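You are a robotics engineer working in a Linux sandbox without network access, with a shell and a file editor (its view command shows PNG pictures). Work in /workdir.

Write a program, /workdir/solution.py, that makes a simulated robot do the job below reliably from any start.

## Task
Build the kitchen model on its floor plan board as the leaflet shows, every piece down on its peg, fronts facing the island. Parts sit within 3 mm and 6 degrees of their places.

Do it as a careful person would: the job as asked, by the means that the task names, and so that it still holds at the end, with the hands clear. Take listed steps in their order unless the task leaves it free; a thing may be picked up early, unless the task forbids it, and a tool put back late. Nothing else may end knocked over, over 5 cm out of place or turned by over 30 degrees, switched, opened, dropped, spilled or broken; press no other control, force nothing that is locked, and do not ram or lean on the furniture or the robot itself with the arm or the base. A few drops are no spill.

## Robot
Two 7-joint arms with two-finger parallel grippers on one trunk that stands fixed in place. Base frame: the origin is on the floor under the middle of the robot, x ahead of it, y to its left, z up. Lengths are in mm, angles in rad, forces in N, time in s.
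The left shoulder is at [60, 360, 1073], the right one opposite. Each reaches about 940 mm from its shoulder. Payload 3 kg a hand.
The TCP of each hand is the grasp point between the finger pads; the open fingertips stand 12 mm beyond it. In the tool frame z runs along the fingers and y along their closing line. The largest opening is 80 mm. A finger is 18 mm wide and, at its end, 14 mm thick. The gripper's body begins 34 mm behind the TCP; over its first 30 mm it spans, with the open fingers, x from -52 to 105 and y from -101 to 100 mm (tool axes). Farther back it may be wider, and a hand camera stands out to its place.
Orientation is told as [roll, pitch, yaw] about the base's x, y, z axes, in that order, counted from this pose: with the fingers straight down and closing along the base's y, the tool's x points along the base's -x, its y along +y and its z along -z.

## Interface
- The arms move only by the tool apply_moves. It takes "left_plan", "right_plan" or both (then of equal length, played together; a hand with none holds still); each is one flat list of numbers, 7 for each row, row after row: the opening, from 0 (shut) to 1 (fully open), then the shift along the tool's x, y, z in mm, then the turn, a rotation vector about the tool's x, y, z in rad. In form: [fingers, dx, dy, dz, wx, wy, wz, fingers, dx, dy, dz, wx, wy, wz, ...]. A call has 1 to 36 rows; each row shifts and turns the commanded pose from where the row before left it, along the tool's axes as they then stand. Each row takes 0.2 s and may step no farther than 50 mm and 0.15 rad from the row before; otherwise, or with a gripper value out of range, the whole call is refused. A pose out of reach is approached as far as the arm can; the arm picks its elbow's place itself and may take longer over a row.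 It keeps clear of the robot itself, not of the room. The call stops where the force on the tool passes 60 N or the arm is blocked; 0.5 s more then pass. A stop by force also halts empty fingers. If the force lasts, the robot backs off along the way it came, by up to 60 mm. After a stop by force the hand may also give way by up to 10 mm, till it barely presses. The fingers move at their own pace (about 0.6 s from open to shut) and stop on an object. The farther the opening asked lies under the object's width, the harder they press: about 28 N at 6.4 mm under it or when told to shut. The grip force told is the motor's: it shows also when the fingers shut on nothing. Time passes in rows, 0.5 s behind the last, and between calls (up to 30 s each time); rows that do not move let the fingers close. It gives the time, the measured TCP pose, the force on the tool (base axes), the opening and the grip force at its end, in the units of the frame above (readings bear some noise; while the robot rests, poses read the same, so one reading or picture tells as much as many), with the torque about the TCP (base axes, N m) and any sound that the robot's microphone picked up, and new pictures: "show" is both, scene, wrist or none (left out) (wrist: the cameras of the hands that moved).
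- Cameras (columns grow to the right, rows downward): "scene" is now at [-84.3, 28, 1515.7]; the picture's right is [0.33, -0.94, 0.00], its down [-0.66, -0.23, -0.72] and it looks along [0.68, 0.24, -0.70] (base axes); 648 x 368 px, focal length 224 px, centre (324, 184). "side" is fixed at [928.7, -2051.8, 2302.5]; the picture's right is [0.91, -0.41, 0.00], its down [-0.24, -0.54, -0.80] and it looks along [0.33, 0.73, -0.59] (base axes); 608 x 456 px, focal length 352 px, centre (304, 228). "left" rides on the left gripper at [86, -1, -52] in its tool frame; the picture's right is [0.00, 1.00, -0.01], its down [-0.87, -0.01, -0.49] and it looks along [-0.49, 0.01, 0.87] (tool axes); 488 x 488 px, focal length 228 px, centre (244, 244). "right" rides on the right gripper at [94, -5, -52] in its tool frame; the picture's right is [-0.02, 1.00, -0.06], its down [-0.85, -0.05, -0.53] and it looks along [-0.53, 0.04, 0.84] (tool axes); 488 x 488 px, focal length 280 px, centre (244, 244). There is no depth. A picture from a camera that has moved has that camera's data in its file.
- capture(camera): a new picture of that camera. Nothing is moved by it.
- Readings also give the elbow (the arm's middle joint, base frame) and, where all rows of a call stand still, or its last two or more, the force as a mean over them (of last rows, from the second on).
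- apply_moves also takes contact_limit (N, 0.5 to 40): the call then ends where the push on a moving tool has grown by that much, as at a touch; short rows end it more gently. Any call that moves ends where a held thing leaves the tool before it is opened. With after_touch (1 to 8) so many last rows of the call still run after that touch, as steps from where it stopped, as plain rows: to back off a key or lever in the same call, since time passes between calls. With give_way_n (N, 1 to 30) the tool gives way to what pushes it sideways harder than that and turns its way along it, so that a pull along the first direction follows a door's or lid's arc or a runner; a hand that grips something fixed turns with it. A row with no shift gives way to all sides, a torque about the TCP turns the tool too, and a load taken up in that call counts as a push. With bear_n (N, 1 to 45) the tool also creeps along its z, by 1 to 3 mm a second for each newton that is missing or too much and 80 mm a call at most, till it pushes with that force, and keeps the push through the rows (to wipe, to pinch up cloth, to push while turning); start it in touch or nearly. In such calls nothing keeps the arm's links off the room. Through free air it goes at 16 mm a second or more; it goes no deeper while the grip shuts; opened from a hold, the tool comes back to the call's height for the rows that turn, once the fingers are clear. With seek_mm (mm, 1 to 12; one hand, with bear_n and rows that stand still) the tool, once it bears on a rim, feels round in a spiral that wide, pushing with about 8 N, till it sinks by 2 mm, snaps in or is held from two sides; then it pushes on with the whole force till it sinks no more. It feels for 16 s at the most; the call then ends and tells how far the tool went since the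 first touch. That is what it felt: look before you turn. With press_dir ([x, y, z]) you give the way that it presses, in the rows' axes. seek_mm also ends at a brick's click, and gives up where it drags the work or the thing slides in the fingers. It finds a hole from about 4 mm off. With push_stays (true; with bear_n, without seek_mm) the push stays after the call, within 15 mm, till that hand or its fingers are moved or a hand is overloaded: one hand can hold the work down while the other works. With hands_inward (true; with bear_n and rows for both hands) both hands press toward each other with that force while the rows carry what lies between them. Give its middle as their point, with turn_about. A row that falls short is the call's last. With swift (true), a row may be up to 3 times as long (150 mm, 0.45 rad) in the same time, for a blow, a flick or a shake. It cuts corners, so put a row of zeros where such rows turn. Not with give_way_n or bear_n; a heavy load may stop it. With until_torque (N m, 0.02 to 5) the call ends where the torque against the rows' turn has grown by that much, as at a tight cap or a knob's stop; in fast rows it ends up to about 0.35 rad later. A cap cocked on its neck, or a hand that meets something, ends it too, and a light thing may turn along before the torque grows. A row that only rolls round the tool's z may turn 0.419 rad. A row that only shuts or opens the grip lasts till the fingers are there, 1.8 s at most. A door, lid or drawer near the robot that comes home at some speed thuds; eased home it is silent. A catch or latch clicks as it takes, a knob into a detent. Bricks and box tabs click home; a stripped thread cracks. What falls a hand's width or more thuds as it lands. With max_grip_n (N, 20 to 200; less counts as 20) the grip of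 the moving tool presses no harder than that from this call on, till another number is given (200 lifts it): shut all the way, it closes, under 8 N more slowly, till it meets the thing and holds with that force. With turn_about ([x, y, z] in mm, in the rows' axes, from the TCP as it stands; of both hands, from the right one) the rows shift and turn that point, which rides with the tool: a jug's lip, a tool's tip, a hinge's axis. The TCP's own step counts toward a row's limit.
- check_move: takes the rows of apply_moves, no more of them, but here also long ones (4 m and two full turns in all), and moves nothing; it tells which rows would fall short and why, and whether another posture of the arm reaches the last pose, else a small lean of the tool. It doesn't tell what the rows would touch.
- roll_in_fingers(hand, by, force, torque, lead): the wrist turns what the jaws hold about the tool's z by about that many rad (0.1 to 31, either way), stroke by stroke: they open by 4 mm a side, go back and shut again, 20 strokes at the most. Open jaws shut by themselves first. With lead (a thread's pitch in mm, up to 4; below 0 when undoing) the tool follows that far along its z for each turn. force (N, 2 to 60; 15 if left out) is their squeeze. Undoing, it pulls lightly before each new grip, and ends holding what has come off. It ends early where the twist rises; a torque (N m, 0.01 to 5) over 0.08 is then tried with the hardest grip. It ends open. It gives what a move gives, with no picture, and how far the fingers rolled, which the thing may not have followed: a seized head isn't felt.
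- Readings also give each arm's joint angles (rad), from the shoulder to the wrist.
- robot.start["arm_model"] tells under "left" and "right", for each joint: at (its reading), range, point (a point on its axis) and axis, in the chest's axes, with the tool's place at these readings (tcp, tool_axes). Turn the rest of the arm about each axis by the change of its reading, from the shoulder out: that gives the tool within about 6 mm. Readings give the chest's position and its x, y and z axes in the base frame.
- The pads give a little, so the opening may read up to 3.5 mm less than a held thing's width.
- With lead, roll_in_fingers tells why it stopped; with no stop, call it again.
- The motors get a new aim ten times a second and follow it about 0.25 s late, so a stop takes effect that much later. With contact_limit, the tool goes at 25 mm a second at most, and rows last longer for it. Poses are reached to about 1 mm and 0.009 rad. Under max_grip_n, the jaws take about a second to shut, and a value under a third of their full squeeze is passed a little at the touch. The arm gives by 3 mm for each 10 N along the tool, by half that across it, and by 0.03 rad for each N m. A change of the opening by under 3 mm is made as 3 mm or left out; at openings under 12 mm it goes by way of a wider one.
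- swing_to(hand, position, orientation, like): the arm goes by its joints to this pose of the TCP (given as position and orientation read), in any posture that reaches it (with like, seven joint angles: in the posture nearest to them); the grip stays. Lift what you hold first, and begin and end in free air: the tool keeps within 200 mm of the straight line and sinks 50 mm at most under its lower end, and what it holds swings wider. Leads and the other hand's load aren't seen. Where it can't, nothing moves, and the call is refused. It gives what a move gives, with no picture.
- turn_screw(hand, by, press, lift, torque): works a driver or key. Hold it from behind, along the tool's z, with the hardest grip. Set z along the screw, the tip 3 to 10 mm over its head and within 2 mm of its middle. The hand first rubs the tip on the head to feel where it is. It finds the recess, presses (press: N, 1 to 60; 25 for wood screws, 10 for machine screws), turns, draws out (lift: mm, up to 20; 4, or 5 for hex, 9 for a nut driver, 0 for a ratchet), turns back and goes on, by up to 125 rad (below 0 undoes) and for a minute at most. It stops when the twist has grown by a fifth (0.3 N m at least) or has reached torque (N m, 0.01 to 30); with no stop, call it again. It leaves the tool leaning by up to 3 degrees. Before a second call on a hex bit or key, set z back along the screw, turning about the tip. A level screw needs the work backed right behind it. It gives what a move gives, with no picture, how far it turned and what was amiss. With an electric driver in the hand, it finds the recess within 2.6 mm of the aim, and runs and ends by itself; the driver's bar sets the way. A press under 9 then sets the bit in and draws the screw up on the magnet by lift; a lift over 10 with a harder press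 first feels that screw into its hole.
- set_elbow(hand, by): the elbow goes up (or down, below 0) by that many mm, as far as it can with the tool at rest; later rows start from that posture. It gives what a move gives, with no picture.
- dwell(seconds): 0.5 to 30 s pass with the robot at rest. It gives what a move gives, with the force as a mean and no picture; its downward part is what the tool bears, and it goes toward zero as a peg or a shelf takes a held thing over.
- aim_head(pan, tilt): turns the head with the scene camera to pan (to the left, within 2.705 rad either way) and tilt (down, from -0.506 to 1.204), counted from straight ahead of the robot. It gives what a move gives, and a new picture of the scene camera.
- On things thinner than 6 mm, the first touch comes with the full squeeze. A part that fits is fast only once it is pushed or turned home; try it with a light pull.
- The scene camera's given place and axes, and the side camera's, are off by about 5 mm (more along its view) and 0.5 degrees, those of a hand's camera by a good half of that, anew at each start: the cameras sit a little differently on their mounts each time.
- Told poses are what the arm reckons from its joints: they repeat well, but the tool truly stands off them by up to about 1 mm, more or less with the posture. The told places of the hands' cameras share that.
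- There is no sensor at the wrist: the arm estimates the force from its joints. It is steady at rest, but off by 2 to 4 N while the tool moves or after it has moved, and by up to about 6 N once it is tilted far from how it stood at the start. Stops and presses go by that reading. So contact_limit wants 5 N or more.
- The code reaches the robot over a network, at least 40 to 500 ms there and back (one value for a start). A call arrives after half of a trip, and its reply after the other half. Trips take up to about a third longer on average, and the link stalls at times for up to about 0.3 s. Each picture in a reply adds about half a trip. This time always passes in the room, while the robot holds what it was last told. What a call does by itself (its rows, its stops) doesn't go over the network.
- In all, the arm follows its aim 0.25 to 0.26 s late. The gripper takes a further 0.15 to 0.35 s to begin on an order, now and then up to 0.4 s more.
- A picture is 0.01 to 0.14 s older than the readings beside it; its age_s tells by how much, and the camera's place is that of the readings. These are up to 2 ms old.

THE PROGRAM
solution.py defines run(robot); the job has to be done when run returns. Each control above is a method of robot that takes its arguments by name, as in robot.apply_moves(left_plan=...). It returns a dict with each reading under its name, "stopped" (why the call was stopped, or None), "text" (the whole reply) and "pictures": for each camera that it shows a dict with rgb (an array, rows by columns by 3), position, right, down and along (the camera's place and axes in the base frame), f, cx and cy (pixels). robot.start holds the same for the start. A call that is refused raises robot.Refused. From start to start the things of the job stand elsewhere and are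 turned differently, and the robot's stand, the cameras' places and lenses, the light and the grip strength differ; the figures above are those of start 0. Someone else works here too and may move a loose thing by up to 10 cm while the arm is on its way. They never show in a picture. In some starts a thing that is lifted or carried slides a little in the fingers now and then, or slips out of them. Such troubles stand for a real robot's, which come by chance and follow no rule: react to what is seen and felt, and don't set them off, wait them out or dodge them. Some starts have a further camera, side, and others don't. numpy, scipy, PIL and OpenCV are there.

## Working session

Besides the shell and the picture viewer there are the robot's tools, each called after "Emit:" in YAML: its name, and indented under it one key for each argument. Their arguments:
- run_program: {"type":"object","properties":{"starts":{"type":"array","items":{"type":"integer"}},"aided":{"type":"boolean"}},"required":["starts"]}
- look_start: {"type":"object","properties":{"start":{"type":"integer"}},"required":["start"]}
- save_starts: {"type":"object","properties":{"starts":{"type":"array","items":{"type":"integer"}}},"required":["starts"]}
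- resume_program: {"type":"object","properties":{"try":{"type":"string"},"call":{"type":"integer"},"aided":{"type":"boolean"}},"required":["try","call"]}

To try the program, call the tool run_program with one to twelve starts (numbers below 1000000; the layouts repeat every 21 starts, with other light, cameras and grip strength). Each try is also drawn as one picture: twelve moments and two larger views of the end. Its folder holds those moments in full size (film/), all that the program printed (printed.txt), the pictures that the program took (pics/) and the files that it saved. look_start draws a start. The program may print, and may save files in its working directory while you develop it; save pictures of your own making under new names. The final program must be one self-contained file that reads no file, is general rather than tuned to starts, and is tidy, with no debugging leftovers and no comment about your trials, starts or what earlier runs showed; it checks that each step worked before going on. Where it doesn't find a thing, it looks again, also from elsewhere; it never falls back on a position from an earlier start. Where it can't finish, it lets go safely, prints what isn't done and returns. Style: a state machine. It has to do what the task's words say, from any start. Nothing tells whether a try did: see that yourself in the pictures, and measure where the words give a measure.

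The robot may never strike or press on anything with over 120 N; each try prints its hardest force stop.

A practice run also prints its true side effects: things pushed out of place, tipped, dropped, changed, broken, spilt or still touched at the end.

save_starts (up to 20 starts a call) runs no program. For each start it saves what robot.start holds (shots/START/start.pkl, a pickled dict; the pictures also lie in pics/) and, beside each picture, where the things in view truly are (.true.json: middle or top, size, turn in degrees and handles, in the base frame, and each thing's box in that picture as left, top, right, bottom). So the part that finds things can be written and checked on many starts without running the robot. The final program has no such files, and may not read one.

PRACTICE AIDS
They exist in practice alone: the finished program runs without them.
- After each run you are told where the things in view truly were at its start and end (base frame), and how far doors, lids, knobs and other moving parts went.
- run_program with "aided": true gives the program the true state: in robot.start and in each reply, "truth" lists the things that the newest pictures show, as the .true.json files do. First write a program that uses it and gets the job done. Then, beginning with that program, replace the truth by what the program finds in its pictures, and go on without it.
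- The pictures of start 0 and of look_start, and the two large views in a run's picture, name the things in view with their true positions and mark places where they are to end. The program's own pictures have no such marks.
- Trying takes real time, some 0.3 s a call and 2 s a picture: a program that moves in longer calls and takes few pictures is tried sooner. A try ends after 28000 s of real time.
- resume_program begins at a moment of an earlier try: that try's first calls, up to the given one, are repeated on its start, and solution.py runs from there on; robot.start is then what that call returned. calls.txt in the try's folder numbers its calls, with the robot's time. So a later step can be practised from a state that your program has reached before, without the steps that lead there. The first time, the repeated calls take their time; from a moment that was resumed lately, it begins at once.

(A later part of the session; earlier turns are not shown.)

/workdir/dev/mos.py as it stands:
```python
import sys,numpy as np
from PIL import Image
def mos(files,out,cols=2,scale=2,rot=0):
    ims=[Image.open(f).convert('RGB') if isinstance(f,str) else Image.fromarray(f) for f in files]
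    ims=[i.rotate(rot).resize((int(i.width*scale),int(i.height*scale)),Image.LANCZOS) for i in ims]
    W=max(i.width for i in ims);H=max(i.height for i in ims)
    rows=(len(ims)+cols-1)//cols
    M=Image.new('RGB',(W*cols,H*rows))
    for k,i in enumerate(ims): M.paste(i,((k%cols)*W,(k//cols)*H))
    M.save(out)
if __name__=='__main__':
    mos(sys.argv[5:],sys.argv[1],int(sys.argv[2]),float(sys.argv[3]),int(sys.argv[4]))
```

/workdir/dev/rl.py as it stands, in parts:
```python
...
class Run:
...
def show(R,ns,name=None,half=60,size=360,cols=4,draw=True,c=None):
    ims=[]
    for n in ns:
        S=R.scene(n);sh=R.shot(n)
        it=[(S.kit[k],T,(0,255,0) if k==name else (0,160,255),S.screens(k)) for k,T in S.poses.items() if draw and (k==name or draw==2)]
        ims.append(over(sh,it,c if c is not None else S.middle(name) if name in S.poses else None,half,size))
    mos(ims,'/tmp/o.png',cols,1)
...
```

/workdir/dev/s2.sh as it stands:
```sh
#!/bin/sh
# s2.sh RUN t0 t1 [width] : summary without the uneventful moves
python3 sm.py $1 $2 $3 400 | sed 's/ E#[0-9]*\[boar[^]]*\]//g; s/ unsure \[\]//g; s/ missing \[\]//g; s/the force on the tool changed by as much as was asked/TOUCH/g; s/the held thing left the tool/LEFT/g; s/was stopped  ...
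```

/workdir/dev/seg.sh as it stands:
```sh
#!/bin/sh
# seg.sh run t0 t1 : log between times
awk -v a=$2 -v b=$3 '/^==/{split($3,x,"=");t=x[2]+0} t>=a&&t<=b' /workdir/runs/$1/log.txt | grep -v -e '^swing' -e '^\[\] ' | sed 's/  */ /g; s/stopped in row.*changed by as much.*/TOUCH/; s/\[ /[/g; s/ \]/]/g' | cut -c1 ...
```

```bash
cd /workdir/dev; sh s2.sh 037_start126 0 3000 230 | head -50
```

```text
##### 037_start126
 L6 L6
91 SEARCH L23 unsure [drawers] L3 found [corner, narrow cabinet, drawers, dishwasher, sink, wide cabinet] unsure [drawers] L3 found [corner, narrow cabinet, drawers, dishwasher, sink, wide cabinet] unsure [drawers] L3 found [corne
307 #159 corner L ~#172 H [ 1.1 -0.8 1.1] (0.3,-0.2:1.1)
358 #182 narrow cabinet L E#196[narr 0.4 -0.1 -2.1 y-1 t0/0] (0.4,-0.2:-0.9)
431 #226 dishwasher L ~#242 L [ 1.3 -0.9 0.9] ~#248 L [ 1.2 -0.8 0.8] (-0.3,-0.2:0.1)
479 #259 sink R>tbl E#277[sink -1.3 -2.1 -1.1 y0 t0/0] E#282[sink -0.1 -1.7 -0.8 y-0 t0/0]
524 #282 sink L E#296[sink 1.0 -2.5 -0.8 y2 t0/0] E#305[sink 1.8 1.0 -0.6 y0 t0/0] (-0.2,0.0:-0.1)
577 #310 wide cabinet L>tbl
609 #328 wide cabinet L E#342[wide 1.8 0.3 -0.8 y-0 t0/0] ~#345 L [ 1.8 -0.4 0.7] ~#351 L [ 1.6 -0.2 0.8] ~#357 L [ 1.7 -0.5 0.7] E#357[wide 1.9 1.0 -0.1 y0 t0/0] (0.4,-0.8:0.2)
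671 #366 microwave L>tbl
706 #385 oven L>tbl
740 #403 pantry L>tbl MOVED#428[wall 3 -1 3 y0 t92] MOVED#430[wall -41 255 1 y35 t90]
806 SEARCH L8 found [wall] !!#462 SHOVE the fingers have met something above the wall
869 SEARCH L6 found [wall] !!#489 SHOVE the fingers have met something above the wall
924 SEARCH L6 found [wall] !!#515 SHOVE the fingers have met something above the wall
969 SEARCH L6 found [wall, rest]
999 #539 oven L>tbl MOVED#566[wall -7 0 0 y0 t90]
1066 SEARCH L7 found [wall, rest]
1139 SEARCH L7 found [wall, rest]
1169 #629 fridge L>tbl MOVED#660[wall -49 -12 -4 y-3 t64]
1249 SEARCH L7 found [wall] unsure [wall] L3 found [wall] unsure [wall] L2 found [wall] !!#704 SHOVE the fingers have met something above the wall
1362 SEARCH L6 found [wall] !!#735 SHOVE the fingers have met something above the wall
1413 SEARCH L6 found [wall] !!#761 SHOVE the fingers have met something above the wall
1456 SEARCH L6 found [wall] E#785[wall -0.6 0.4 -1.2 y-180 t116/64] E#788[wall 0.3 0.5 -1.2 y-180 t116/64] E#792[wall -0.2 1.2 -1.2 y-180 t116/64]
1522 SEARCH MOVED#797[wall 1 -1 -2 y-1 t100] L7 found [wall, rest]
1596 SEARCH MOVED#833[wall -1 0 -3 y0 t102] L7 found [wall, rest]
1675 SEARCH L7 found [wall]
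1744 SEARCH MOVED#908[wall -3 0 -3 y0 t78] L7 found [wall] E#939[wall 1.8 1.1 -0.7 y1 t79/78] E#960[wall 0.6 4.5 2.4 y132 t90/81] E#966[wall -0.4 -0.7 -0.5 y-28 t90/90]
1840 SEARCH L7 found [wall] E#989[wall -0.3 -0.1 -0.5 y180 t90/90]
1873 #989 wall L E#992[wall -0.9 -0.1 -0.5 y180 t90/90] E#996[wall -0.8 0.1 -0.5 y180 t90/90] (0.1,0.2:0.8)
2061 #1093 island L E#1108[isla 1.9 -0.1 -0.4 y1 t0/0] (0.1,-0.5:0.0)
2096 #1115 slab R>tbl E#1129[slab -0.1 -1.7 -0.9 y-1 t0/0] E#1143[slab 2.5 -0.3 -0.9 y-0 t0/0]
2149 #1143 slab L E#1158[slab 1.0 -3.0 -0.9 y1 t0/0] (0.4,-0.4:-0.8)
2254 #1205 hob R>tbl E#1218[hob -0.1 6.8 0.6 y3 t0/0] E#1223[hob 0.8 7.5 -0.8 y2 t0/0]
2288 SEARCH L7 found [hob]
2319 #1246 hob L MOVED#1256[hob -63 -68 0 y0 t0] ?#1260 hob 0.017 E#1260[hob 62.9 68.3 -0.8 y0 t0/0] !!#1260 GRASP the hob isn't at the fingers
2358 SEARCH L7 found [hob]
2506 #1343 right stool L E#1347[righ -85.3 -81.2 -13.0 y0 t0/0] ~#1356 H [ 0.8 -1.2 1.5] E#1359[righ 19.6 -43.7 10.5 y0 t0/0] (-0.1,-0.3:1.1)
2542 INSPECT L7
2568 FINISH
```

```bash
cd /workdir/dev; sh s2.sh 037_start123 0 3000 230 | head -50
```

```text
##### 037_start123
 L6 L6
75 SEARCH L23 unsure [oven, drawers, wide cabinet] L5 unsure [oven] L3 found [microwave, fridge, oven, pantry] unsure [oven] L3 found [microwave, fridge, oven, pantry] unsure [oven]
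274 #173 microwave L>tbl ?#178 rest 0.319
286 SEARCH L6 found []
308 #201 microwave L>tbl E#208[micr 0.4 -0.9 0.4 y-3 t0/0]
392 #262 drawers L>tbl
561 #377 wall L MOVED#391[wall -2 -12 -1 y1 t15] MOVED#393[wall 0 -5 -2 y1 t20] MOVED#395[wall -1 -3 -3 y-1 t29] MOVED#397[wall 0 -1 -3 y0 t36] ~#404 H [-0.6 6.3 0.4] E#404[wall -4.7 -0.4 -0.9 y0 t0/6] E#407[wall -4.9 -1.1 -0.5 y0
610 SEARCH L6 found [wall] unsure [wall] L3 found [wall] unsure [wall] L3 found [wall] unsure [wall] L3 found [wall] unsure [wall] E#480[wall 70.3 -501.1 -34.4 y81 t83/22] !!#480 CHOOSE no hand can get the wall to its peg
783 SEARCH L6 found [wall] unsure [wall] L3 found [wall] unsure [wall] L3 found [wall] unsure [wall] L3 found [wall] unsure [wall] E#537[wall 103.3 -515.9 -40.0 y76 t89/22] !!#537 CHOOSE no hand can get the wall to its peg
918 SEARCH L6 found [wall] unsure [wall] L3 found [wall] unsure [wall] L3 found [wall] unsure [wall] L3 found [wall] unsure [wall] E#593[wall 211.6 45.7 16.0 y85 t4/22]
1034 #593 wall L>tbl ?#596 wall 0.105 E#596[wall 211.0 47.7 16.0 y83 t4/22]
1055 SEARCH L7 found [wall] unsure [wall] L3 found [wall] unsure [wall] L3 found [wall] unsure [wall] L3 found [wall] unsure [wall] E#654[wall 19.3 -489.1 12.9 y140 t0/22]
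1191 #654 wall R>tbl ?#657 wall 0.09 E#657[wall 19.6 -489.4 12.9 y141 t0/22]
1214 SEARCH L6 found [wall] unsure [wall] L3 found [wall] unsure [wall] L3 found [wall] unsure [wall] L2 found [wall] unsure [wall] E#710[wall 24.4 -102.2 17.1 y-0 t180/22]
1334 #710 wall L>tbl E#715[wall 23.3 -99.5 17.1 y-0 t180/22] E#719[wall 21.5 -96.6 17.1 y-0 t180/22] !!#719 GRASP the fingers haven't got the wall squarely
1380 SEARCH L6 found [wall] unsure [wall] missing [corner, narrow cabinet, drawers] L3 L24 found [wall] unsure [wall] missing [corner, narrow cabinet, drawers] L3 L24 found [wall, drawers] missing [corner, narrow cabinet] L24 foun
1769 #1004 wall L>tbl
1839 SEARCH L7 found [wall]
1861 #1050 narrow cabinet L>tbl E#1053[narr -0.5 1.9 0.9 y0 t6/0] E#1057[narr -0.4 1.8 0.9 y0 t6/0] ~#1062 H [-0.5 1.2 -6. ]
1900 #1067 corner L>tbl E#1071[corn -0.8 1.3 -0.5 y89 t2/0] E#1075[corn -1.6 0.7 -0.5 y-88 t2/0] !!#1075 GRASP the fingers haven't got the corner squarely
1916 SEARCH L6 found [corner]
1993 #1141 microwave L E#1157[micr 0.9 -1.7 0.0 y-0 t0/0] (-0.2,-0.2:-0.1)
2058 #1186 oven L>tbl E#1189[oven -0.7 0.5 0.4 y-3 t0/0] E#1205[oven 0.0 -0.4 0.4 y-4 t0/0]
2091 SEARCH L7 found [oven]
2159 #1253 pantry L>tbl E#1273[pant -0.5 -1.7 0.4 y-0 t0/0] E#1278[pant -0.9 -2.0 0.4 y-1 t0/0]
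2334 #1372 hob R>tbl
2433 #1442 right stool R ?#1458 right stool 0.02 !!#1458 GRASP the right stool isn't at the fingers
2459 SEARCH L6 found [right stool]
2518 INSPECT L7
2554 FINISH
```

```bash
cd /workdir/dev; sh seg.sh 037_start123 555 612 | grep -v "ERR board" | cut -c1-190
```

```text
== RELEASE t=557.0
 TRUE moved wide cabinet [521.0, 194.0, 795.0] -> [526.0, 198.0, 783.0] 25.0 -> 24.0 tilt 0
 pic 377 right
released wide cabinet [0.63 -0.19 0. -0. -0. -0.06]
 ERR wide cabinet [-0.1 -0.1 -0.2] yaw 0.2 tilt 0.0 0
== CHOOSE t=561.3
route wall 5.524 0.696
move wall left tool [416.43 470.08 836.78] [-0.21 0.51 -0.84] 29.38 79.685 grip [0.91 -6.86 101.15] to [665.76 224.6 760.27] True 0.52
== REACH t=561.3
true up 2.55 0.009
true up 4.028 0.012
 pic 387 left
sight wall [-0.38 -0.02 0. 0. 0. 0.83] tool [16.69 38.56 -64.25 0.21 -0.29 0.54]
 ERR wall [-0.4 0.3 0.4] yaw 0.7 tilt 0.0 0
== GRASP t=576.4
 pic 391 left
sight wall [-0.12 -0.32 0. 0. 0. 0.08] tool [-0.57 0.44 -0.33 0.29 -0.11 0.23]
 ERR wall [-0.6 -0.1 0.4] yaw 0.7 tilt 0.0 0
stroke 47.079 True 47.2 [0.3 -1.2 -1.8]
 TRUE moved wall [421.0, 519.0, 801.0] -> [419.0, 507.0, 800.0] -6.0 -> -5.0 tilt 15
 pic 393 left
stroke 41.766 True 41.2 [0.6 -2.3 -2.2]
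 TRUE moved wall [419.0, 507.0, 800.0] -> [419.0, 502.0, 798.0] -5.0 -> -4.0 tilt 20
 pic 395 left
stroke 37.266 True 37.2 [1.1 -1.6 -2.5]
 TRUE moved wall [419.0, 502.0, 798.0] -> [418.0, 499.0, 795.0] -4.0 -> -5.0 tilt 29
 pic 397 left
stroke 33.38 True 33.2 [0.9 -1.1 -2.3]
 TRUE moved wall [418.0, 499.0, 795.0] -> [418.0, 498.0, 792.0] -5.0 -> -5.0 tilt 36
 pic 399 left
closed 29.2 29.38 [0.8 -1.1 -2.6]
== CARRY t=591.7
 TRUE moved wall [418.0, 498.0, 792.0] -> [670.0, 226.0, 879.0] -5.0 -> -66.0 tilt 6
 pic 404 left
held 0.248 [0.04 0.07 0.02 -0.01 0.04 -0.04] 0.492 [-0.63 0. 6.3 0. 0.41 0.] 6.811
slid H [-0.6 6.3 0.4]
base board [-0.03 0.89 0. 0. 0. -0.08] [0.56 219.]
 ERR wall [-4.7 -0.4 -0.9] yaw 0.3 tilt 0.1 6
 TRUE moved wall [670.0, 226.0, 879.0] -> [671.0, 226.0, 837.0] -66.0 -> -66.0 tilt 6
 pic 407 left
held 0.489 [-0.06 -0.61 0.12 0.04 -0.08 -0.02] 0.489 [-0.06 0. 0.12 0. -0.08 0.] 0.267
base board [0.14 -0.18 0. 0. 0. 0.02] [0.69 183.]
 ERR wall [-4.9 -1.1 -0.5] yaw 0.3 tilt 0.1 6
== SEAT t=601.4
press [-0.01 0.73 1.13 -0.87 0.25 -0.18] [1.7 0. -1.6] TOUCH
tried wall [0.28 0.5 0.07] -1.1
== RELEASE t=606.9
 TRUE moved wall [671.0, 226.0, 837.0] -> [669.0, 226.0, 798.0] -66.0 -> -66.0 tilt 22
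 pic 413 left
 presence wall 0.255 102 0.747
doubt wall 0.255
released wall [-2.08 3.33 0. -0. 0. -0.98]
 ERR wall [-6.7 -0.6 15.2] yaw -0.8 tilt 0.0 22
== CHOOSE t=609.7
== SEARCH t=609.7
 pic 416 left
 pic 419 left
 pic 422 left
 pic 425 left
 pic 432 left
 pic 435 left
look 500 6 0.799
 review board 0.675 3871 [0.27 -0.26 0. 0. 0. -0.08]
 refit corner 3 0.712 0.741 [0.5 -0.17 0.1 -0.21 -0.83 -0.14]
 review corner 0.712 [-0.35 0.01 0. -0. 0. 0.96] [-0.56 0.12 0. 0. 0. 0.62]
 refit narrow cabinet 2 0.767 0.613 [-3.38 -1.41 4.58 1.38 3.35 1.29]
 review narrow cabinet 0.767 [-0.75 -0.05 0. -0. -0. -0.1] [-0.36 -0.08 0. 0. -0. -0.23]
 refit drawers 4 0.691 0.704 [-0.44 0.15 -0.25 0.58 0.84 0.05]
 review drawers 0.691 [0.87 0.87 0. -0. 0. -1.03] [0.25 0.85 0. -0. 0. -1.06]
 refit dishwasher 4 0.789 0.771 [4.22 0.49 0.6 0.77 -5.17 0.05]
 review dishwasher 0.789 [-1.14 0.38 0. 0. -0. 0.45] [-1.44 -0.14 0. -0. 0. 0.15]
 refit sink 5 0.794 0.791 [0.46 0.44 -0.49 0.81 -0.45 0.52]
 review sink 0.794 [0.2 -0.28 0. -0. 0. -0.35] [0.45 -0.35 0. -0. -0. -0.5]
 refit wall 6 0.239 0.374 [0.31 21.52 3.79 21.55 -0.32 0.05]
 review wall 0.239 [1.97 -1.18 0. 0. -0. 0.79] [-0.13 2.12 0. 0. 0. -0.19]
 lump [404.36 32.04 769.52] 0.792
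 lump [433.78 -98.02 781.52] 0.788
['wall'] [[0.33, 0.26, 0.19]]
 refit wall 1 0.39 0.411 [-20.54 3.54 10.55 1.87 24.8 -1.25]
 certain? wall [488.84 -19.49 758.02 0. 0. 48.25] 0.336 0.0 0.0
found ['wall'] unsure ['wall'] missing []
 pic 438 left
 pic 441 left
 pic 452 right
look 500 3 0.692
 lump [967.39 149.41 817.52] 0.672
 lump [593.41 256.59 763.52] 0.612
['wall'] [[0.26, 0.19]]
 refit wall 3 0.229 0.378 [-35.46 -3.63 40.6 -3.88 26.69 -1.44]
 certain? wall [934.46 288.45 758.02 -0. -0. -157.39] 0.204 0.0 0.0
found ['wall'] unsure ['wall'] missing []
 pic 457 left
 pic 460 left
 pic 463 left
look 275 3 0.425
 lump [952.48 444.55 817.52] 0.759
 lump [979.59 198.54 811.52] 0.713
['wall'] [[0.31, 0.29, 0.21]]
 refit wall 1 0.31 0.346 [6.56 -8.68 5.72 -2.39 -7.46 5.96]
 certain? wall [645.74 -231.44 748.52 0. 0. 67.88] 0.301 0.0 0.0
found ['wall'] unsure ['wall'] missing []
 pic 466 left
 pic 469 left
 pic 480 right
look 500 3 0.655
 lump [740.85 -328.28 811.52] 0.819
 lump [952.48 444.55 817.52] 0.759
['wall'] [[0.17]]
 refit wall 4 0.175 0.248 [1.13 9.97 4.14 5.79 -2.26 4.2]
 certain? wall [725.45 -223.58 764.08 82.2 13.53 9.99] 0.173 0.0 0.0
found ['wall'] unsure ['wall'] missing []
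 ERR wall [70.3 -501.1 -34.4] yaw 81.1 tilt 83.2 22
```

```bash
cd /workdir/dev; sh seg.sh 037_start126 775 872 | grep -v "ERR board\|  pic" | cut -c1-190
```

```text
== SLIDE t=786.0
 pic 428 left
sight wall [0.64 -0.04 -0.25 0. -0.22 0.04] tool [0.24 -0.44 -22.7 0.12 0.23 -0.48]
 ERR wall [0.3 -0.5 -0.8] yaw -0.4 tilt 100.4 101
stroke touch True [-0.29 0.04 15.] [1.6 0.4 3.4]
 TRUE moved wall [804.0, 378.0, 761.0] -> [807.0, 377.0, 764.0] 54.0 -> 54.0 tilt 92
 pic 430 left
stroke wiped [0.67 1.11 -14.6 0.34 -0.12 -0.34] [0.4 -1.1 5.9] want [751.89 633.62 750.42] 96.597
 TRUE moved wall [807.0, 377.0, 764.0] -> [766.0, 632.0, 765.0] 54.0 -> 89.0 tilt 90
 pic 432 left
== SEARCH t=806.1
true up 2.927 0.005
 pic 438 left
 pic 441 left
 pic 444 left
 pic 447 left
 pic 450 left
 pic 453 left
 pic 456 left
 pic 459 left
look 291 8 0.775
 review board 0.867 2757 [0.59 -1.73 0. 0. 0. -0.17]
 refit corner 6 0.747 0.795 [-0.61 -0.19 0.94 -0.75 0.32 -0.21]
 review corner 0.747 [0.04 -0.89 0. 0. -0. 0.21] [-0.26 -0.24 0. 0. -0. 0.44]
 refit narrow cabinet 4 0.766 0.773 [0.65 3.29 0.88 3.89 -1.34 0.69]
 review narrow cabinet 0.766 [0.02 -0.01 0. -0. -0. -0.14] [0.64 -0.15 0. 0. -0. 0.01]
 refit dishwasher 4 0.665 0.668 [4. 1.44 2.25 1.3 -3.51 -0.02]
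 review dishwasher 0.665 [-1.05 0.08 0. -0. -0. -0.27] [-1.09 -0.18 0. 0. -0. -0.5]
 lump [513.43 427.97 798.85] 0.926
 lump [773.98 568.84 756.85] 0.827
['wall'] [[0.81]]
['rest'] [[]]
 refit wall 6 0.836 0.836 [0.01 -0.05 0. -0.05 -0.01 -0.06]
 certain? wall [713.61 633.16 771.34 69.63 69.04 68.47] 0.813 0.0 0.0
found ['wall'] unsure [] missing []
 ERR wall [0.1 -0.5 -0.7] yaw 0.3 tilt 90.2 90
== CHOOSE t=836.6
tipping 3.095 ('scoop', 1, 41, 700) ()
== REACH t=836.6
 pic 462 left
sight wall [-0.32 0. 1.2 -0. 0.05 -0.] tool [0.77 72.68 -91.13 -0.18 0.01 0.17]
 ERR wall [1.3 -0.8 -0.7] yaw 0.3 tilt 90.2 90
== SHOVE t=858.7
early touch [0.52 -0.65 16.87] [-1. 0.1 2.2]
TROUBLE SHOVE the fingers have met something above the wall
== RECOVER t=866.3
== SEARCH t=869.0
 pic 470 left
 pic 473 left
 pic 476 left
 pic 479 left
 pic 482 left
 pic 486 left
look 254 6 0.795
 review board 0.82 1115 [0.39 0.66 0. 0. 0. 0.36]
 lump [1079.64 558.89 798.85] 0.857
 lump [500.7 559.88 804.85] 0.839
['wall'] [[0.8]]
['rest'] [[]]
 refit wall 6 0.833 0.833 [-0.01 0.01 0. 0.01 0. -0.]
 certain? wall [713.64 634.04 771.49 70.04 68.87 68.73] 0.804 0.0 0.0
found ['wall'] unsure [] missing []
 ERR wall [0.1 0.4 -0.6] yaw 0.2 tilt 90.3 90
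```

```bash
cd /workdir/dev; python3 - <<'E'
from rl import *
R=Run('037_start126')
show(R,[438,441,444,450,456,459,462,470],'wall',90,400,4,draw=False)
E
sh seg.sh 037_start126 915 1850 | grep  "==\|tipping\|early\|TRUE moved\|stroke\|HARD\|TROUBLE\|ERR rest\|^move" | grep -v "== SEARCH\|== CHOOSE\|== REACH\|== RECOVER" | cut -c1-170
```

```text
tipping 10.441 ('scoop', 1, 41, 701) ()
== SHOVE t=958.8
early touch [0.46 -0.27 17.17] [-0.7 0. 1.4]
TROUBLE SHOVE the fingers have met something above the wall
tipping 21.059 ('slide', np.float64(3.3), np.float64(12.8), np.float64(5.0)) ('oven',)
move oven left tool [599.69 452.24 824.29] [0. 0. -1.] 29.15 46.15 grip [0. 0. 88.44] to [788.45 399.28 735.85] False 0.0
== GRASP t=1018.2
== CARRY t=1028.5
 TRUE moved oven [599.0, 453.0, 789.0] -> [788.0, 399.0, 825.0] -90.0 -> -30.0 tilt 0
== SET_DOWN t=1031.9
== RELEASE t=1036.9
 TRUE moved oven [788.0, 399.0, 825.0] -> [788.0, 399.0, 789.0] -30.0 -> -30.0 tilt 0
tipping 21.059 ('slide', np.float64(3.3), np.float64(12.8), np.float64(5.0)) ()
== SLIDE t=1050.2
stroke touch True [0.47 -0.36 15.] [0.4 1.8 1.9]
HARDSTOP stopped in row 9 (left hand): the force on the tool passed its limit at 60 N (the readings are from after the stop); the commanded pose is now the measured one [
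stroke wiped [2. -85.18 -14.9 0.23 0.01 6.62] [0.6 1.1 1.7] want [662.48 623.28 750.42] 96.597
 TRUE moved wall [767.0, 634.0, 765.0] -> [760.0, 634.0, 765.0] 89.0 -> 89.0 tilt 90
tipping 20.799 ('slide', np.float64(3.3), np.float64(12.6), np.float64(4.9)) ()
== SLIDE t=1118.8
stroke touch True [-0.47 0.34 14.7] [-1.5 0.5 3.1]
stroke wiped [7.07 2.49 -12.59 -0.82 -0.11 -0.36] [2.7 0.1 10.8] want [662.48 623.28 750.42] 96.597
 TRUE moved wall [760.0, 634.0, 765.0] -> [683.0, 634.0, 765.0] 89.0 -> 99.0 tilt 89
tipping 20.132 ('slide', np.float64(3.1), np.float64(11.9), np.float64(5.1)) ('fridge',)
move fridge left tool [537.39 609.05 833.36] [-0.29 0.41 -0.87] 58.332 75.332 grip [3.02 5.24 97.51] to [708.44 366.64 735.85] False 0.0
== GRASP t=1190.1
== CARRY t=1201.4
 TRUE moved fridge [534.0, 614.0, 789.0] -> [708.0, 367.0, 817.0] -115.0 -> 0.0 tilt 0
== SET_DOWN t=1212.8
== RELEASE t=1217.3
 TRUE moved fridge [708.0, 367.0, 817.0] -> [708.0, 367.0, 789.0] 0.0 -> 0.0 tilt 0
tipping 20.132 ('slide', np.float64(3.1), np.float64(11.9), np.float64(5.1)) ()
== SLIDE t=1229.0
stroke touch True [0.97 -0.67 14.7] [-1.2 -0.8 1.7]
stroke wiped [5.2 0.19 -7.73 -0.02 0.17 0.02] [-1.2 0.8 1.6] want [573.08 612.94 750.42] 96.597
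 TRUE moved wall [683.0, 635.0, 765.0] -> [634.0, 623.0, 761.0] 99.0 -> 96.0 tilt 64
tipping 3.089 ('scoop', 1, 42, 571) ()
== SHOVE t=1347.3
early touch [0.7 -0.19 18.27] [-2. 0.1 3.3]
TROUBLE SHOVE the fingers have met something above the wall
tipping 3.47 ('scoop', -1, 42, 571) ()
== SHOVE t=1402.7
early touch [-0.36 -0.58 17.87] [-1.2 0.7 4.4]
TROUBLE SHOVE the fingers have met something above the wall
tipping 10.395 ('scoop', 1, 42, 572) ()
== SHOVE t=1445.6
early touch [0.03 -0.68 18.17] [0.1 0.9 3.8]
TROUBLE SHOVE the fingers have met something above the wall
tipping 4.903 ('slide', np.float64(3.1), np.float64(0.6), np.float64(1.2)) ()
== SLIDE t=1500.4
stroke touch True [-0.08 0.16 14.73] [-1.3 0.9 1.4]
 TRUE moved wall [636.0, 623.0, 761.0] -> [637.0, 624.0, 765.0] 96.0 -> 96.0 tilt 90
stroke wiped [-5.81 -0.6 -13.37 -0.08 0.11 0.1] [-4.6 0. 12.7] want [751.89 633.62 750.42] -83.403
 TRUE moved wall [637.0, 624.0, 765.0] -> [751.0, 638.0, 765.0] 96.0 -> 96.0 tilt 90
 TRUE moved wall [751.0, 638.0, 765.0] -> [752.0, 637.0, 763.0] 96.0 -> 95.0 tilt 100
tipping 26.675 ('slide', np.float64(3.1), np.float64(18.1), np.float64(5.4)) ()
== SLIDE t=1574.7
stroke touch True [-1.17 -0.34 14.9] [1.6 0.3 2.6]
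 TRUE moved wall [752.0, 637.0, 763.0] -> [755.0, 637.0, 764.0] 95.0 -> 95.0 tilt 91
stroke wiped [1.46 0.17 -14.6 -0.4 -0. 0.07] [0.9 -0.1 3.6] want [573.08 612.94 750.42] 96.597
 TRUE moved wall [755.0, 637.0, 764.0] -> [583.0, 613.0, 764.0] 95.0 -> 94.0 tilt 91
 TRUE moved wall [583.0, 613.0, 764.0] -> [582.0, 613.0, 761.0] 94.0 -> 94.0 tilt 102
tipping 10.764 ('slide', np.float64(3.1), np.float64(2.7), np.float64(4.9)) ()
== SLIDE t=1650.1
stroke touch True [0.25 0.27 9.1] [-0.5 0.9 1.7]
 TRUE moved wall [582.0, 613.0, 761.0] -> [588.0, 614.0, 766.0] 94.0 -> 100.0 tilt 92
stroke wiped [-0.31 0.79 -0.65 0.06 -0.06 0.23] [-1.6 0.5 2.2] want [692.28 626.73 750.42] 96.597
 TRUE moved wall [588.0, 614.0, 766.0] -> [628.0, 620.0, 751.0] 100.0 -> 76.0 tilt 90
tipping 7.291 ('slide', np.float64(3.1), np.float64(0.5), np.float64(3.6)) ()
== SLIDE t=1721.9
stroke touch True [0.83 0.33 0.93] [-3. 0.6 3.3]
stroke wiped [-0.72 -0.27 -0.74 0.08 0. 0.05] [-3.7 0.5 10.6] want [692.28 626.73 750.42] 96.597
 TRUE moved wall [628.0, 621.0, 751.0] -> [692.0, 627.0, 751.0] 76.0 -> 95.0 tilt 90
 TRUE moved wall [692.0, 627.0, 751.0] -> [689.0, 627.0, 748.0] 95.0 -> 95.0 tilt 78
tipping 3.119 ('scoop', 1, 43, 625) ()
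== SHOVE t=1784.6
stroke push -1.682 [-1. -1.3 0.6]
 TRUE moved wall [689.0, 627.0, 748.0] -> [683.0, 670.0, 748.0] 95.0 -> 97.0 tilt 78
== SCOOP t=1802.1
stroke touch True [-0.25 0.2 0.87] [-1.1 1.5 1.9]
stroke 80.0 True 79.7 [-2.3 -1.4 -0.1]
 TRUE moved wall [683.0, 670.0, 748.0] -> [684.0, 668.0, 758.0] 97.0 -> 91.0 tilt 77
stroke 16 True 16.4 [-3.3 -2.7 1.4]
 TRUE moved wall [684.0, 668.0, 758.0] -> [686.0, 673.0, 766.0] 91.0 -> 86.0 tilt 78
== CARRY t=1822.3
 TRUE moved wall [686.0, 673.0, 766.0] -> [661.0, 559.0, 814.0] 86.0 -> -93.0 tilt 81
== SET_DOWN t=1828.0
== RELEASE t=1834.8
 TRUE moved wall [661.0, 559.0, 814.0] -> [662.0, 566.0, 784.0] -93.0 -> 91.0 tilt 90
```

```bash
cd /workdir/dev; sed -n 60,225p src/50_grips.py
```

```text
    body, obstacles = arm.body(gap), obstacles + arm.other_arm.grown(10)
    hands = body.at_each(tools)
    gaps = hands.gaps(obstacles, 14.0).min(1, initial=14.0).reshape(-1, len(body))
    heights = (hands.centres[:, 2] - hands.extents()[:, 2] - floor).reshape(-1, len(body))
    fingers, rest = gaps[:, :4].min(1), np.minimum(gaps, heights)[:, 4:].min(1)
    rest = np.minimum(rest, arm.wrist_boxes(tools).gaps(obstacles, 14.0).min(1, initial=14.0))
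    span = arm.span(tools)
    costs = (2.0 * np.arccos(np.clip(-tools[:, 2, 2], -1, 1)) + np.interp(fingers, (1, 2.5, 8), (3, 1.1, 0))
             + (14 - rest) / 8 + 0.12 * arm.twist(tools) ** 2 + ramp(np.minimum(span - SPAN[0], SPAN[1] - span), 20, 0))
    clear = (fingers > 0.8) & (rest > 3.5) & (heights.min(1) > 0.5)
    return np.where(clear & (tools[:, 2, 2] < -0.25) & arm.reaches(tools), costs, np.inf)


class Grips:
    """The ways to hold one piece."""

    def __init__(self, name, shape, scale):
        self.shape, self.in_row = shape, name in CABINETS
        turns, scale = (turns_alike(name), scale) if name in ORDER else (1, 1)
        self.alike = np.array([pose(R=rot_z(2 * np.pi * i / turns)) for i in range(turns)])
        rows = []
        for (axis, span, cost), turn in turned_zones(name):
            span = np.reshape(span, (3, 2)) * scale
            width = np.ptp(span[axis])
            if width < FULL_GAP - 12:
                poses, bearing = map(np.array, zip(*zone_grips(axis, span)))
                rows += [(turn @ T @ flip, width, cost + 1.5 * (1 - share / bearing.max())) for flip in (np.eye(4), FLIP)
                         for T, share in zip(poses, bearing) if share > 0.25 * bearing.max()]
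        self.poses, self.widths, self.costs = map(np.array, zip(*rows))
        self.by_corners = np.abs(self.poses[:, :3, 1]).max(1) < 0.99
        self.fitting = {}

    def fit(self, arm, down):
        """Which grips leave the hand clear of the piece itself, also as it leaves it against the way down."""
        key = arm.hand, *np.round(down * 2)
        if key not in self.fitting:
            boxes = Boxes.union(self.shape.boxes.at(pose(depth * unit(key[1:]))) for depth in (0, 20, 45))
            fits = np.zeros(len(self.poses), bool)
            for width in set(self.widths):
                pick, body = self.widths == width, arm.body(width + 6)
                gaps = body.at_each(self.poses[pick]).gaps(boxes, 4.0).min(1).reshape(-1, len(body))
                fits[pick] = (gaps[:, :4].min(1) > 0.3) & (gaps[:, 4:].min(1) > 3)
            self.fitting[key] = fits
        return self.fitting[key]

    def pad_room(self, tools, width, obstacles):
        """How far the shut pads stay from pinching the neighbours in a row of cabinets too."""
        gaps = hand_boxes(width - 4)[:2].at_each(tools).gaps(obstacles if self.in_row else Boxes(), 4.0)
        return gaps.min(1, initial=4.0).reshape(-1, 2).min(1)

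    def rate(self, arm, places, obstacles, floor, among=True):
        """The cost of each grip (infinite where the arm can't) and its tool pose, for the piece at each place.

        The places differ only by a turn about the upright.
        """
        tools = np.asarray(places)[:, None, None] @ (self.alike[:, None] @ self.poses)
        fits = np.array([self.fit(arm, -T[2, :3]) for T in places[0] @ self.alike])
        usable = fits & among & (tools[..., 2, 2] < -0.45) & (np.abs(tools[..., 2, 1]) < 0.72)
        usable[usable] = arm.reaches(tools[usable]) & arm.reaches(shifted(tools[usable], 50 * UP))
        costs = np.full(usable.shape, np.inf)
        middle = apply(places[0], self.shape.middle)
        for width in set(self.widths[usable.any((0, 1))]):
            pick = usable & (self.widths == width)
            chosen = tools[pick]
            lever = np.sum(np.cross(middle - chosen[:, :3, 3], UP) * chosen[:, :3, 1], 1)
            blind = obstacles.hide(middle + 5 * UP, (chosen @ arm.lens)[:, :3, 3])
            costs[pick] = (hand_costs(arm, chosen, width + FINGER_PLAY, obstacles, floor) + np.abs(lever) / 15 + 1.5 * blind
                           + np.interp(self.pad_room(chosen, width, obstacles), (0.2, 3), (3, 0), np.inf))
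        best = np.arange(len(places))[:, None], costs.argmin(1), np.arange(len(self.poses))
        return costs[best] + self.costs, tools[best]

    def rate_tilted(self, arm, T, tilt, obstacles, floor):
        """The same for a hand that leans sideways and tips the piece towards itself.

        It also gives the share of the tilt that the closing fingers bring about before the hand moves.
        """
        tools = T @ self.poses
        costs, shares = np.full(len(tools), np.inf), np.zeros(len(tools))
        for i in np.flatnonzero(self.fit(arm, -T[2, :3]) & (tools[:, 2, 2] < -0.6) & (np.abs(tools[:, 2, 1]) < 0.1)):
            tools[i] = self.tipped(T, tilt * np.cross(tools[i, :3, 1], UP)) @ self.poses[i]
            last = hand_costs(arm, tools[i:i + 1], self.widths[i] + FINGER_PLAY, obstacles, floor)[0]
            for share in (0, 0.14 / abs(tilt)) if np.isfinite(last) else ():
                entry, gap = self.tilting(T, self.poses[i], tools[i], self.widths[i], share)[0]
                cost = max(last, hand_costs(arm, entry[None], gap, obstacles, floor)[0]) + share
                if (cost < costs[i] and self.far_edge(T, entry)[2] < 6
                        and arm.body(gap).at(entry).gap(self.shape.boxes.at(T), 5) > 2.5):
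                    costs[i], shares[i] = cost, share
        return costs + self.costs + 1 + 5 * abs(tilt), tools, shares

    def tilting(self, T, grip, tool, width, first):
        """The tool poses and openings that tip a piece into a grip. They leave it no room to fall."""
        turn = rotvec((tool @ inv(T @ grip))[:3, :3])
        edge, stroke = self.far_edge(T, tool), []
        for share in np.linspace(first, 1, 4):
            skew = (1 - share) * np.linalg.norm(turn)
            now, last = (apply(inv(tool) @ self.tipped(T, part * turn) @ inv(T) @ tool, edge) for part in (share, 1))
            gap = width / np.cos(skew) + (12 - last[2]) * np.tan(skew) + 4
            stroke.append((tool @ pose(now - (last[0], np.sign(edge[1]) * gap / 2, last[2])), gap))
        entry = stroke[0][0]
        return [(entry, min(2 * abs(self.far_edge(T, entry)[1]) + 8, FULL_GAP))] + stroke

    def tipped(self, T, turn):
        turned = nudged(T, np.concatenate([np.zeros(3), turn]))
        return shifted(turned, (self.lowest(T) - self.lowest(turned)) * UP)

    def far_edge(self, T, tool):
        """The point of the piece that lies farthest towards the upper finger, in the tool frame."""
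        return max(apply(inv(tool) @ T, self.shape.hull), key=lambda point: point[1] * tool[2, 1])

    def lowest(self, T):
        return apply(T, self.shape.hull)[:, 2].min()


# ---------------------------------------------------------------- a wall on its face
# It is wider than the hand opens. Two fingertips on its back slide it round until one side faces the room's wall.
# Then the hand leans over, pushes it against that backstop, and wedges its lower finger under the other side,
# where the cupboards hold the plate off the table. That side rises until it stands between the fingers.

SCOOP = (   # the wall's rise and the hand's lean (degrees), how far the finger reaches under it, and the opening
    (0, 41.5, -9, FULL_GAP), (0, 41.5, 5, FULL_GAP), (4, 44, 8, FULL_GAP), (10, 46, 11, FULL_GAP),
    (17, 48, 14, FULL_GAP), (24, 48, 17, FULL_GAP), (42, 48, 19, 16))
SHOVE_HEIGHT = 10.0     # of the finger above the table, to push the wall by its side
SLIDE_GAP = 62.0
SLOPE = 0.2             # of a wall that lies on its foot and its cupboards


def face_down(T):
    return T[2, 1] > 0.85


def lying(ahead, slope=0.0):
    """The orientation of a wall on its face whose head points that way."""
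    along = np.cos(slope) * unit(ahead * [1, 1, 0]) + np.sin(slope) * UP
    across = unit(np.cross(UP, along))
    return np.column_stack([across, np.cross(along, across), along])


def sliding_holds(scale):
    """Tool poses, in the wall's frame, that have both fingertips on its back and one of them over the cupboards."""
    for heading, lean in itertools.product(np.radians(np.arange(0, 360, 30)), (0, -0.33, 0.33, -0.65, 0.65)):
        R = rot([0, heading, 0]) @ rot([np.pi / 2, 0, 0]) @ rot([0, lean, 0])
        across, along = (SLIDE_GAP / 2 + 7) * np.abs(R[[0, 2], 1])
        for x in (0, -26, 26) if across < 1 else (0,):
            spot = (x * scale, 8 * scale, min(TALL * scale - 9 - along, 92 * scale))
            yield pose(spot, R) @ pose((9 * np.sign(lean), 0, -12))


def scooping(T, scale, floor, inward, finger):
    """The tool poses and openings that raise a side of the wall with one finger, and the wall's poses on the way."""
    edge = scale * np.array([-49.0 * np.sign(T[:3, 0] @ inward), -8, 64])
    hinge = apply(T, edge) * [1, 1, 0] + 98 * scale * inward + floor * UP
    stroke, poses = [], []
    for rise, lean, bite, gap in SCOOP:
        rise, lean = np.radians([rise, lean])
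        back = 30 * scale * np.sin(rise)
        dip = (WALL_GAP - back) * np.tan(rise)
        wall = pose(hinge - back * inward - dip * UP, rot(rise * np.cross(UP, inward))) @ shifted(T, -hinge)
        normal = np.cos(lean) * inward + np.sin(lean) * UP
        normal = unit(normal - (normal @ wall[:3, 2] + 0.08 * (rise < 0.2)) * wall[:3, 2])
        across = unit(np.cross(UP, normal))
        R = np.column_stack([finger * across, finger * normal, np.cross(across, normal)])
        tool = pose(apply(wall, edge), R) @ pose((-8.5 * np.sign(R[:, 0] @ wall[:3, 2]), finger * gap / 2, bite - 12))
        lack = floor - hand_boxes(gap)[:2].at(tool).bottom()
        stroke.append((shifted(tool, (max(lack, 0) if rise else lack) * UP), gap))
        poses.append(wall)
    return stroke, np.array(poses)
```

View /tmp/o.png

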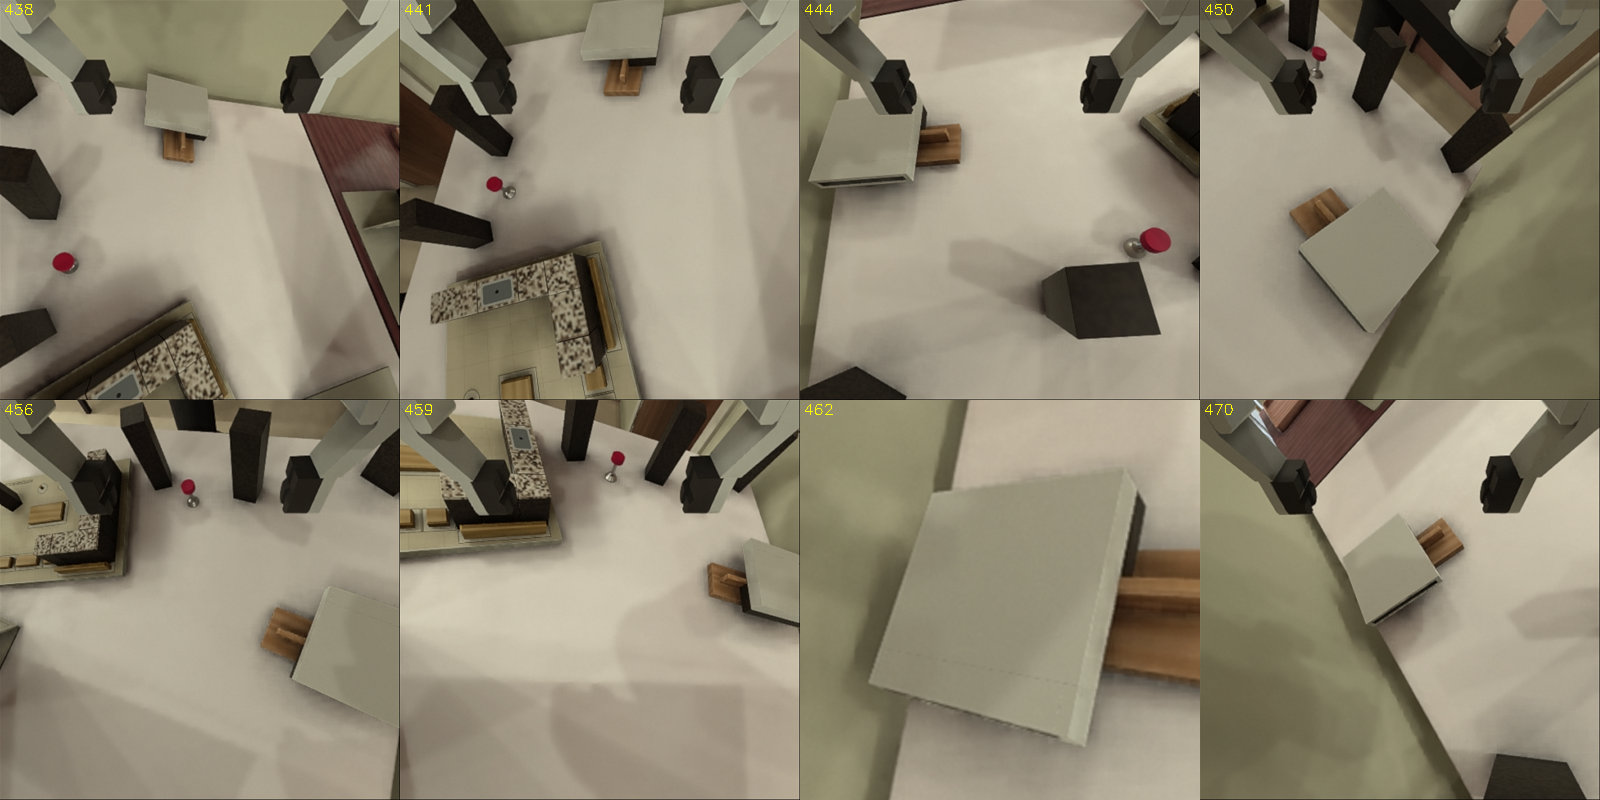

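```bash
cd /workdir/dev; grep -n "rest" ../runs/037_start126/log.txt | cut -c1-170 | head -70; for r in 037_start125 037_start127 025_start84 025_start83 025_start85 ; do echo $r; grep  "\['rest'\]\|^tipping" ../runs/$r/log.txt | cut -c1-120 | tr '\n' ';'; echo; done
```

```text
62:['rest'] [[]]
110:['rest'] [[]]
136:['rest'] [[]]
162:['rest'] [[]]
607:['rest'] [[]]
641:['rest'] [[]]
675:['rest'] [[]]
709:['rest'] [[0.81]]
711:  refit rest 6 0.816 0.852 [ 0.04 -0.18  0.38  1.29  0.72 -0.18]
713:found ['wall', 'rest'] unsure [] missing []
770:  refit rest 6 0.049 0.056 [-0.03  0.39  1.58  1.21 -0.74  0.18]
771:  review rest 0.049 [ 0.58  6.03  0.    0.    0.   -0.37] False
782:['rest'] [[0.81]]
784:  refit rest 6 0.764 0.851 [-0.04  0.22  1.64  1.15 -0.87  0.14]
786:found ['wall', 'rest'] unsure [] missing []
814:  refit rest 6 0.0 0.0 [ 2.88  7.18  6.93 10.37  6.51  6.74]
815:  review rest 0.0 [0. 0. 0. 0. 0. 0.] False
826:['rest'] [[0.85]]
828:  refit rest 6 0.854 0.883 [ 0.04 -0.04  1.   -0.25 -0.38  0.01]
830:found ['wall', 'rest'] unsure [] missing []
886:  refit rest 6 0.0 0.0 [ -7.17  -4.93  13.61  11.18 -26.8   -9.07]
887:  review rest 0.0 [-3.77  0.28  0.    0.    0.   -2.44] False
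898:['rest'] [[]]
916:['rest'] [[]]
933:['rest'] [[]]
970:['rest'] [[]]
1004:['rest'] [[]]
1038:['rest'] [[]]
1081:['rest'] [[0.63]]
1083:  refit rest 6 0.576 0.635 [-0.06  0.59  1.09  1.51  0.4   0.67]
1085:found ['wall', 'rest'] unsure [] missing []
1115:  refit rest 6 0.0 0.0 [0. 0. 0. 0. 0. 0.]
1116:  review rest 0.0 [0. 0. 0. 0. 0. 0.] False
1127:['rest'] [[0.82]]
1129:  refit rest 5 0.815 0.855 [ 0.06  0.13  2.14 -2.05 -1.62  0.17]
1131:found ['wall', 'rest'] unsure [] missing []
1162:  refit rest 6 0.545 0.596 [-0.   -0.12  1.46 -0.75 -0.59 -0.18]
1163:  review rest 0.545 [-4.99 -0.33  0.    0.    0.    0.65] False
1206:  refit rest 6 0.836 0.887 [-0.07 -0.24  0.63 -2.42  0.27  0.11]
1207:  review rest 0.836 [-0.32  0.53  0.    0.    0.   -0.07] False
1274:  refit rest 6 0.753 0.807 [ 0.15  0.09  1.12 -2.01  0.28  0.11]
1275:  review rest 0.753 [ 0.39 -0.63  0.    0.    0.    0.03] False
037_start125
['rest'] [[0.54]];tipping 5.018 ('slide', np.float64(4.0), np.float64(0.9), np.float64(0.1)) ('island',);tipping 5.018 ('slide', np.float64(4.0), np.float64(0.9), np.float64(0.1)) ();tipping 4.06 ('scoop', 1, 102, 616) ();
037_start127
['rest'] [[0.7]];tipping 8.976 ('slide', np.float64(2.9), np.float64(3.5), np.float64(2.6)) ('microwave', 'fridge');tipping 8.976 ('slide', np.float64(2.9), np.float64(3.5), np.float64(2.6)) ('fridge',);tipping 8.976 ('slide', np.float64(2.9), np.float64(3.5), np.float64(2.6)) ();tipping 2.835 ('scoop', 1, 43, 615) ();
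025_start84
['rest'] [[0.79]];
025_start83
['rest'] [[0.61]];tipping 5.233 ('slide', np.float64(4.1), np.float64(0.9), np.float64(0.2)) ('island',);tipping 5.226 ('slide', np.float64(4.1), np.float64(0.9), np.float64(0.2)) ('island',);tipping 5.226 ('slide', np.float64(4.1), np.float64(0.9), np.float64(0.2)) ();tipping 4.528 ('slide', np.float64(4.1), np.float64(0.1), np.float64(0.3)) ();tipping 4.519 ('slide', np.float64(3.6), np.float64(0.2), np.float64(0.7)) ();tipping 4.515 ('slide', np.float64(3.6), np.float64(0.2), np.float64(0.7)) ();tipping 4.552 ('slide', np.float64(4.1), np.float64(0.1), np.float64(0.4)) ();tipping 4.452 ('scoop', -1, 97, 617) ();
025_start85
['rest'] [[0.51]];tipping 9.063 ('slide', np.float64(2.9), np.float64(3.5), np.float64(2.6)) ('microwave', 'fridge');tipping 9.063 ('slide', np.float64(2.9), np.float64(3.5), np.float64(2.6)) ('fridge',);tipping 9.063 ('slide', np.float64(2.9), np.float64(3.5), np.float64(2.6)) ();tipping 2.795 ('scoop', 1, 40, 609) ();
```

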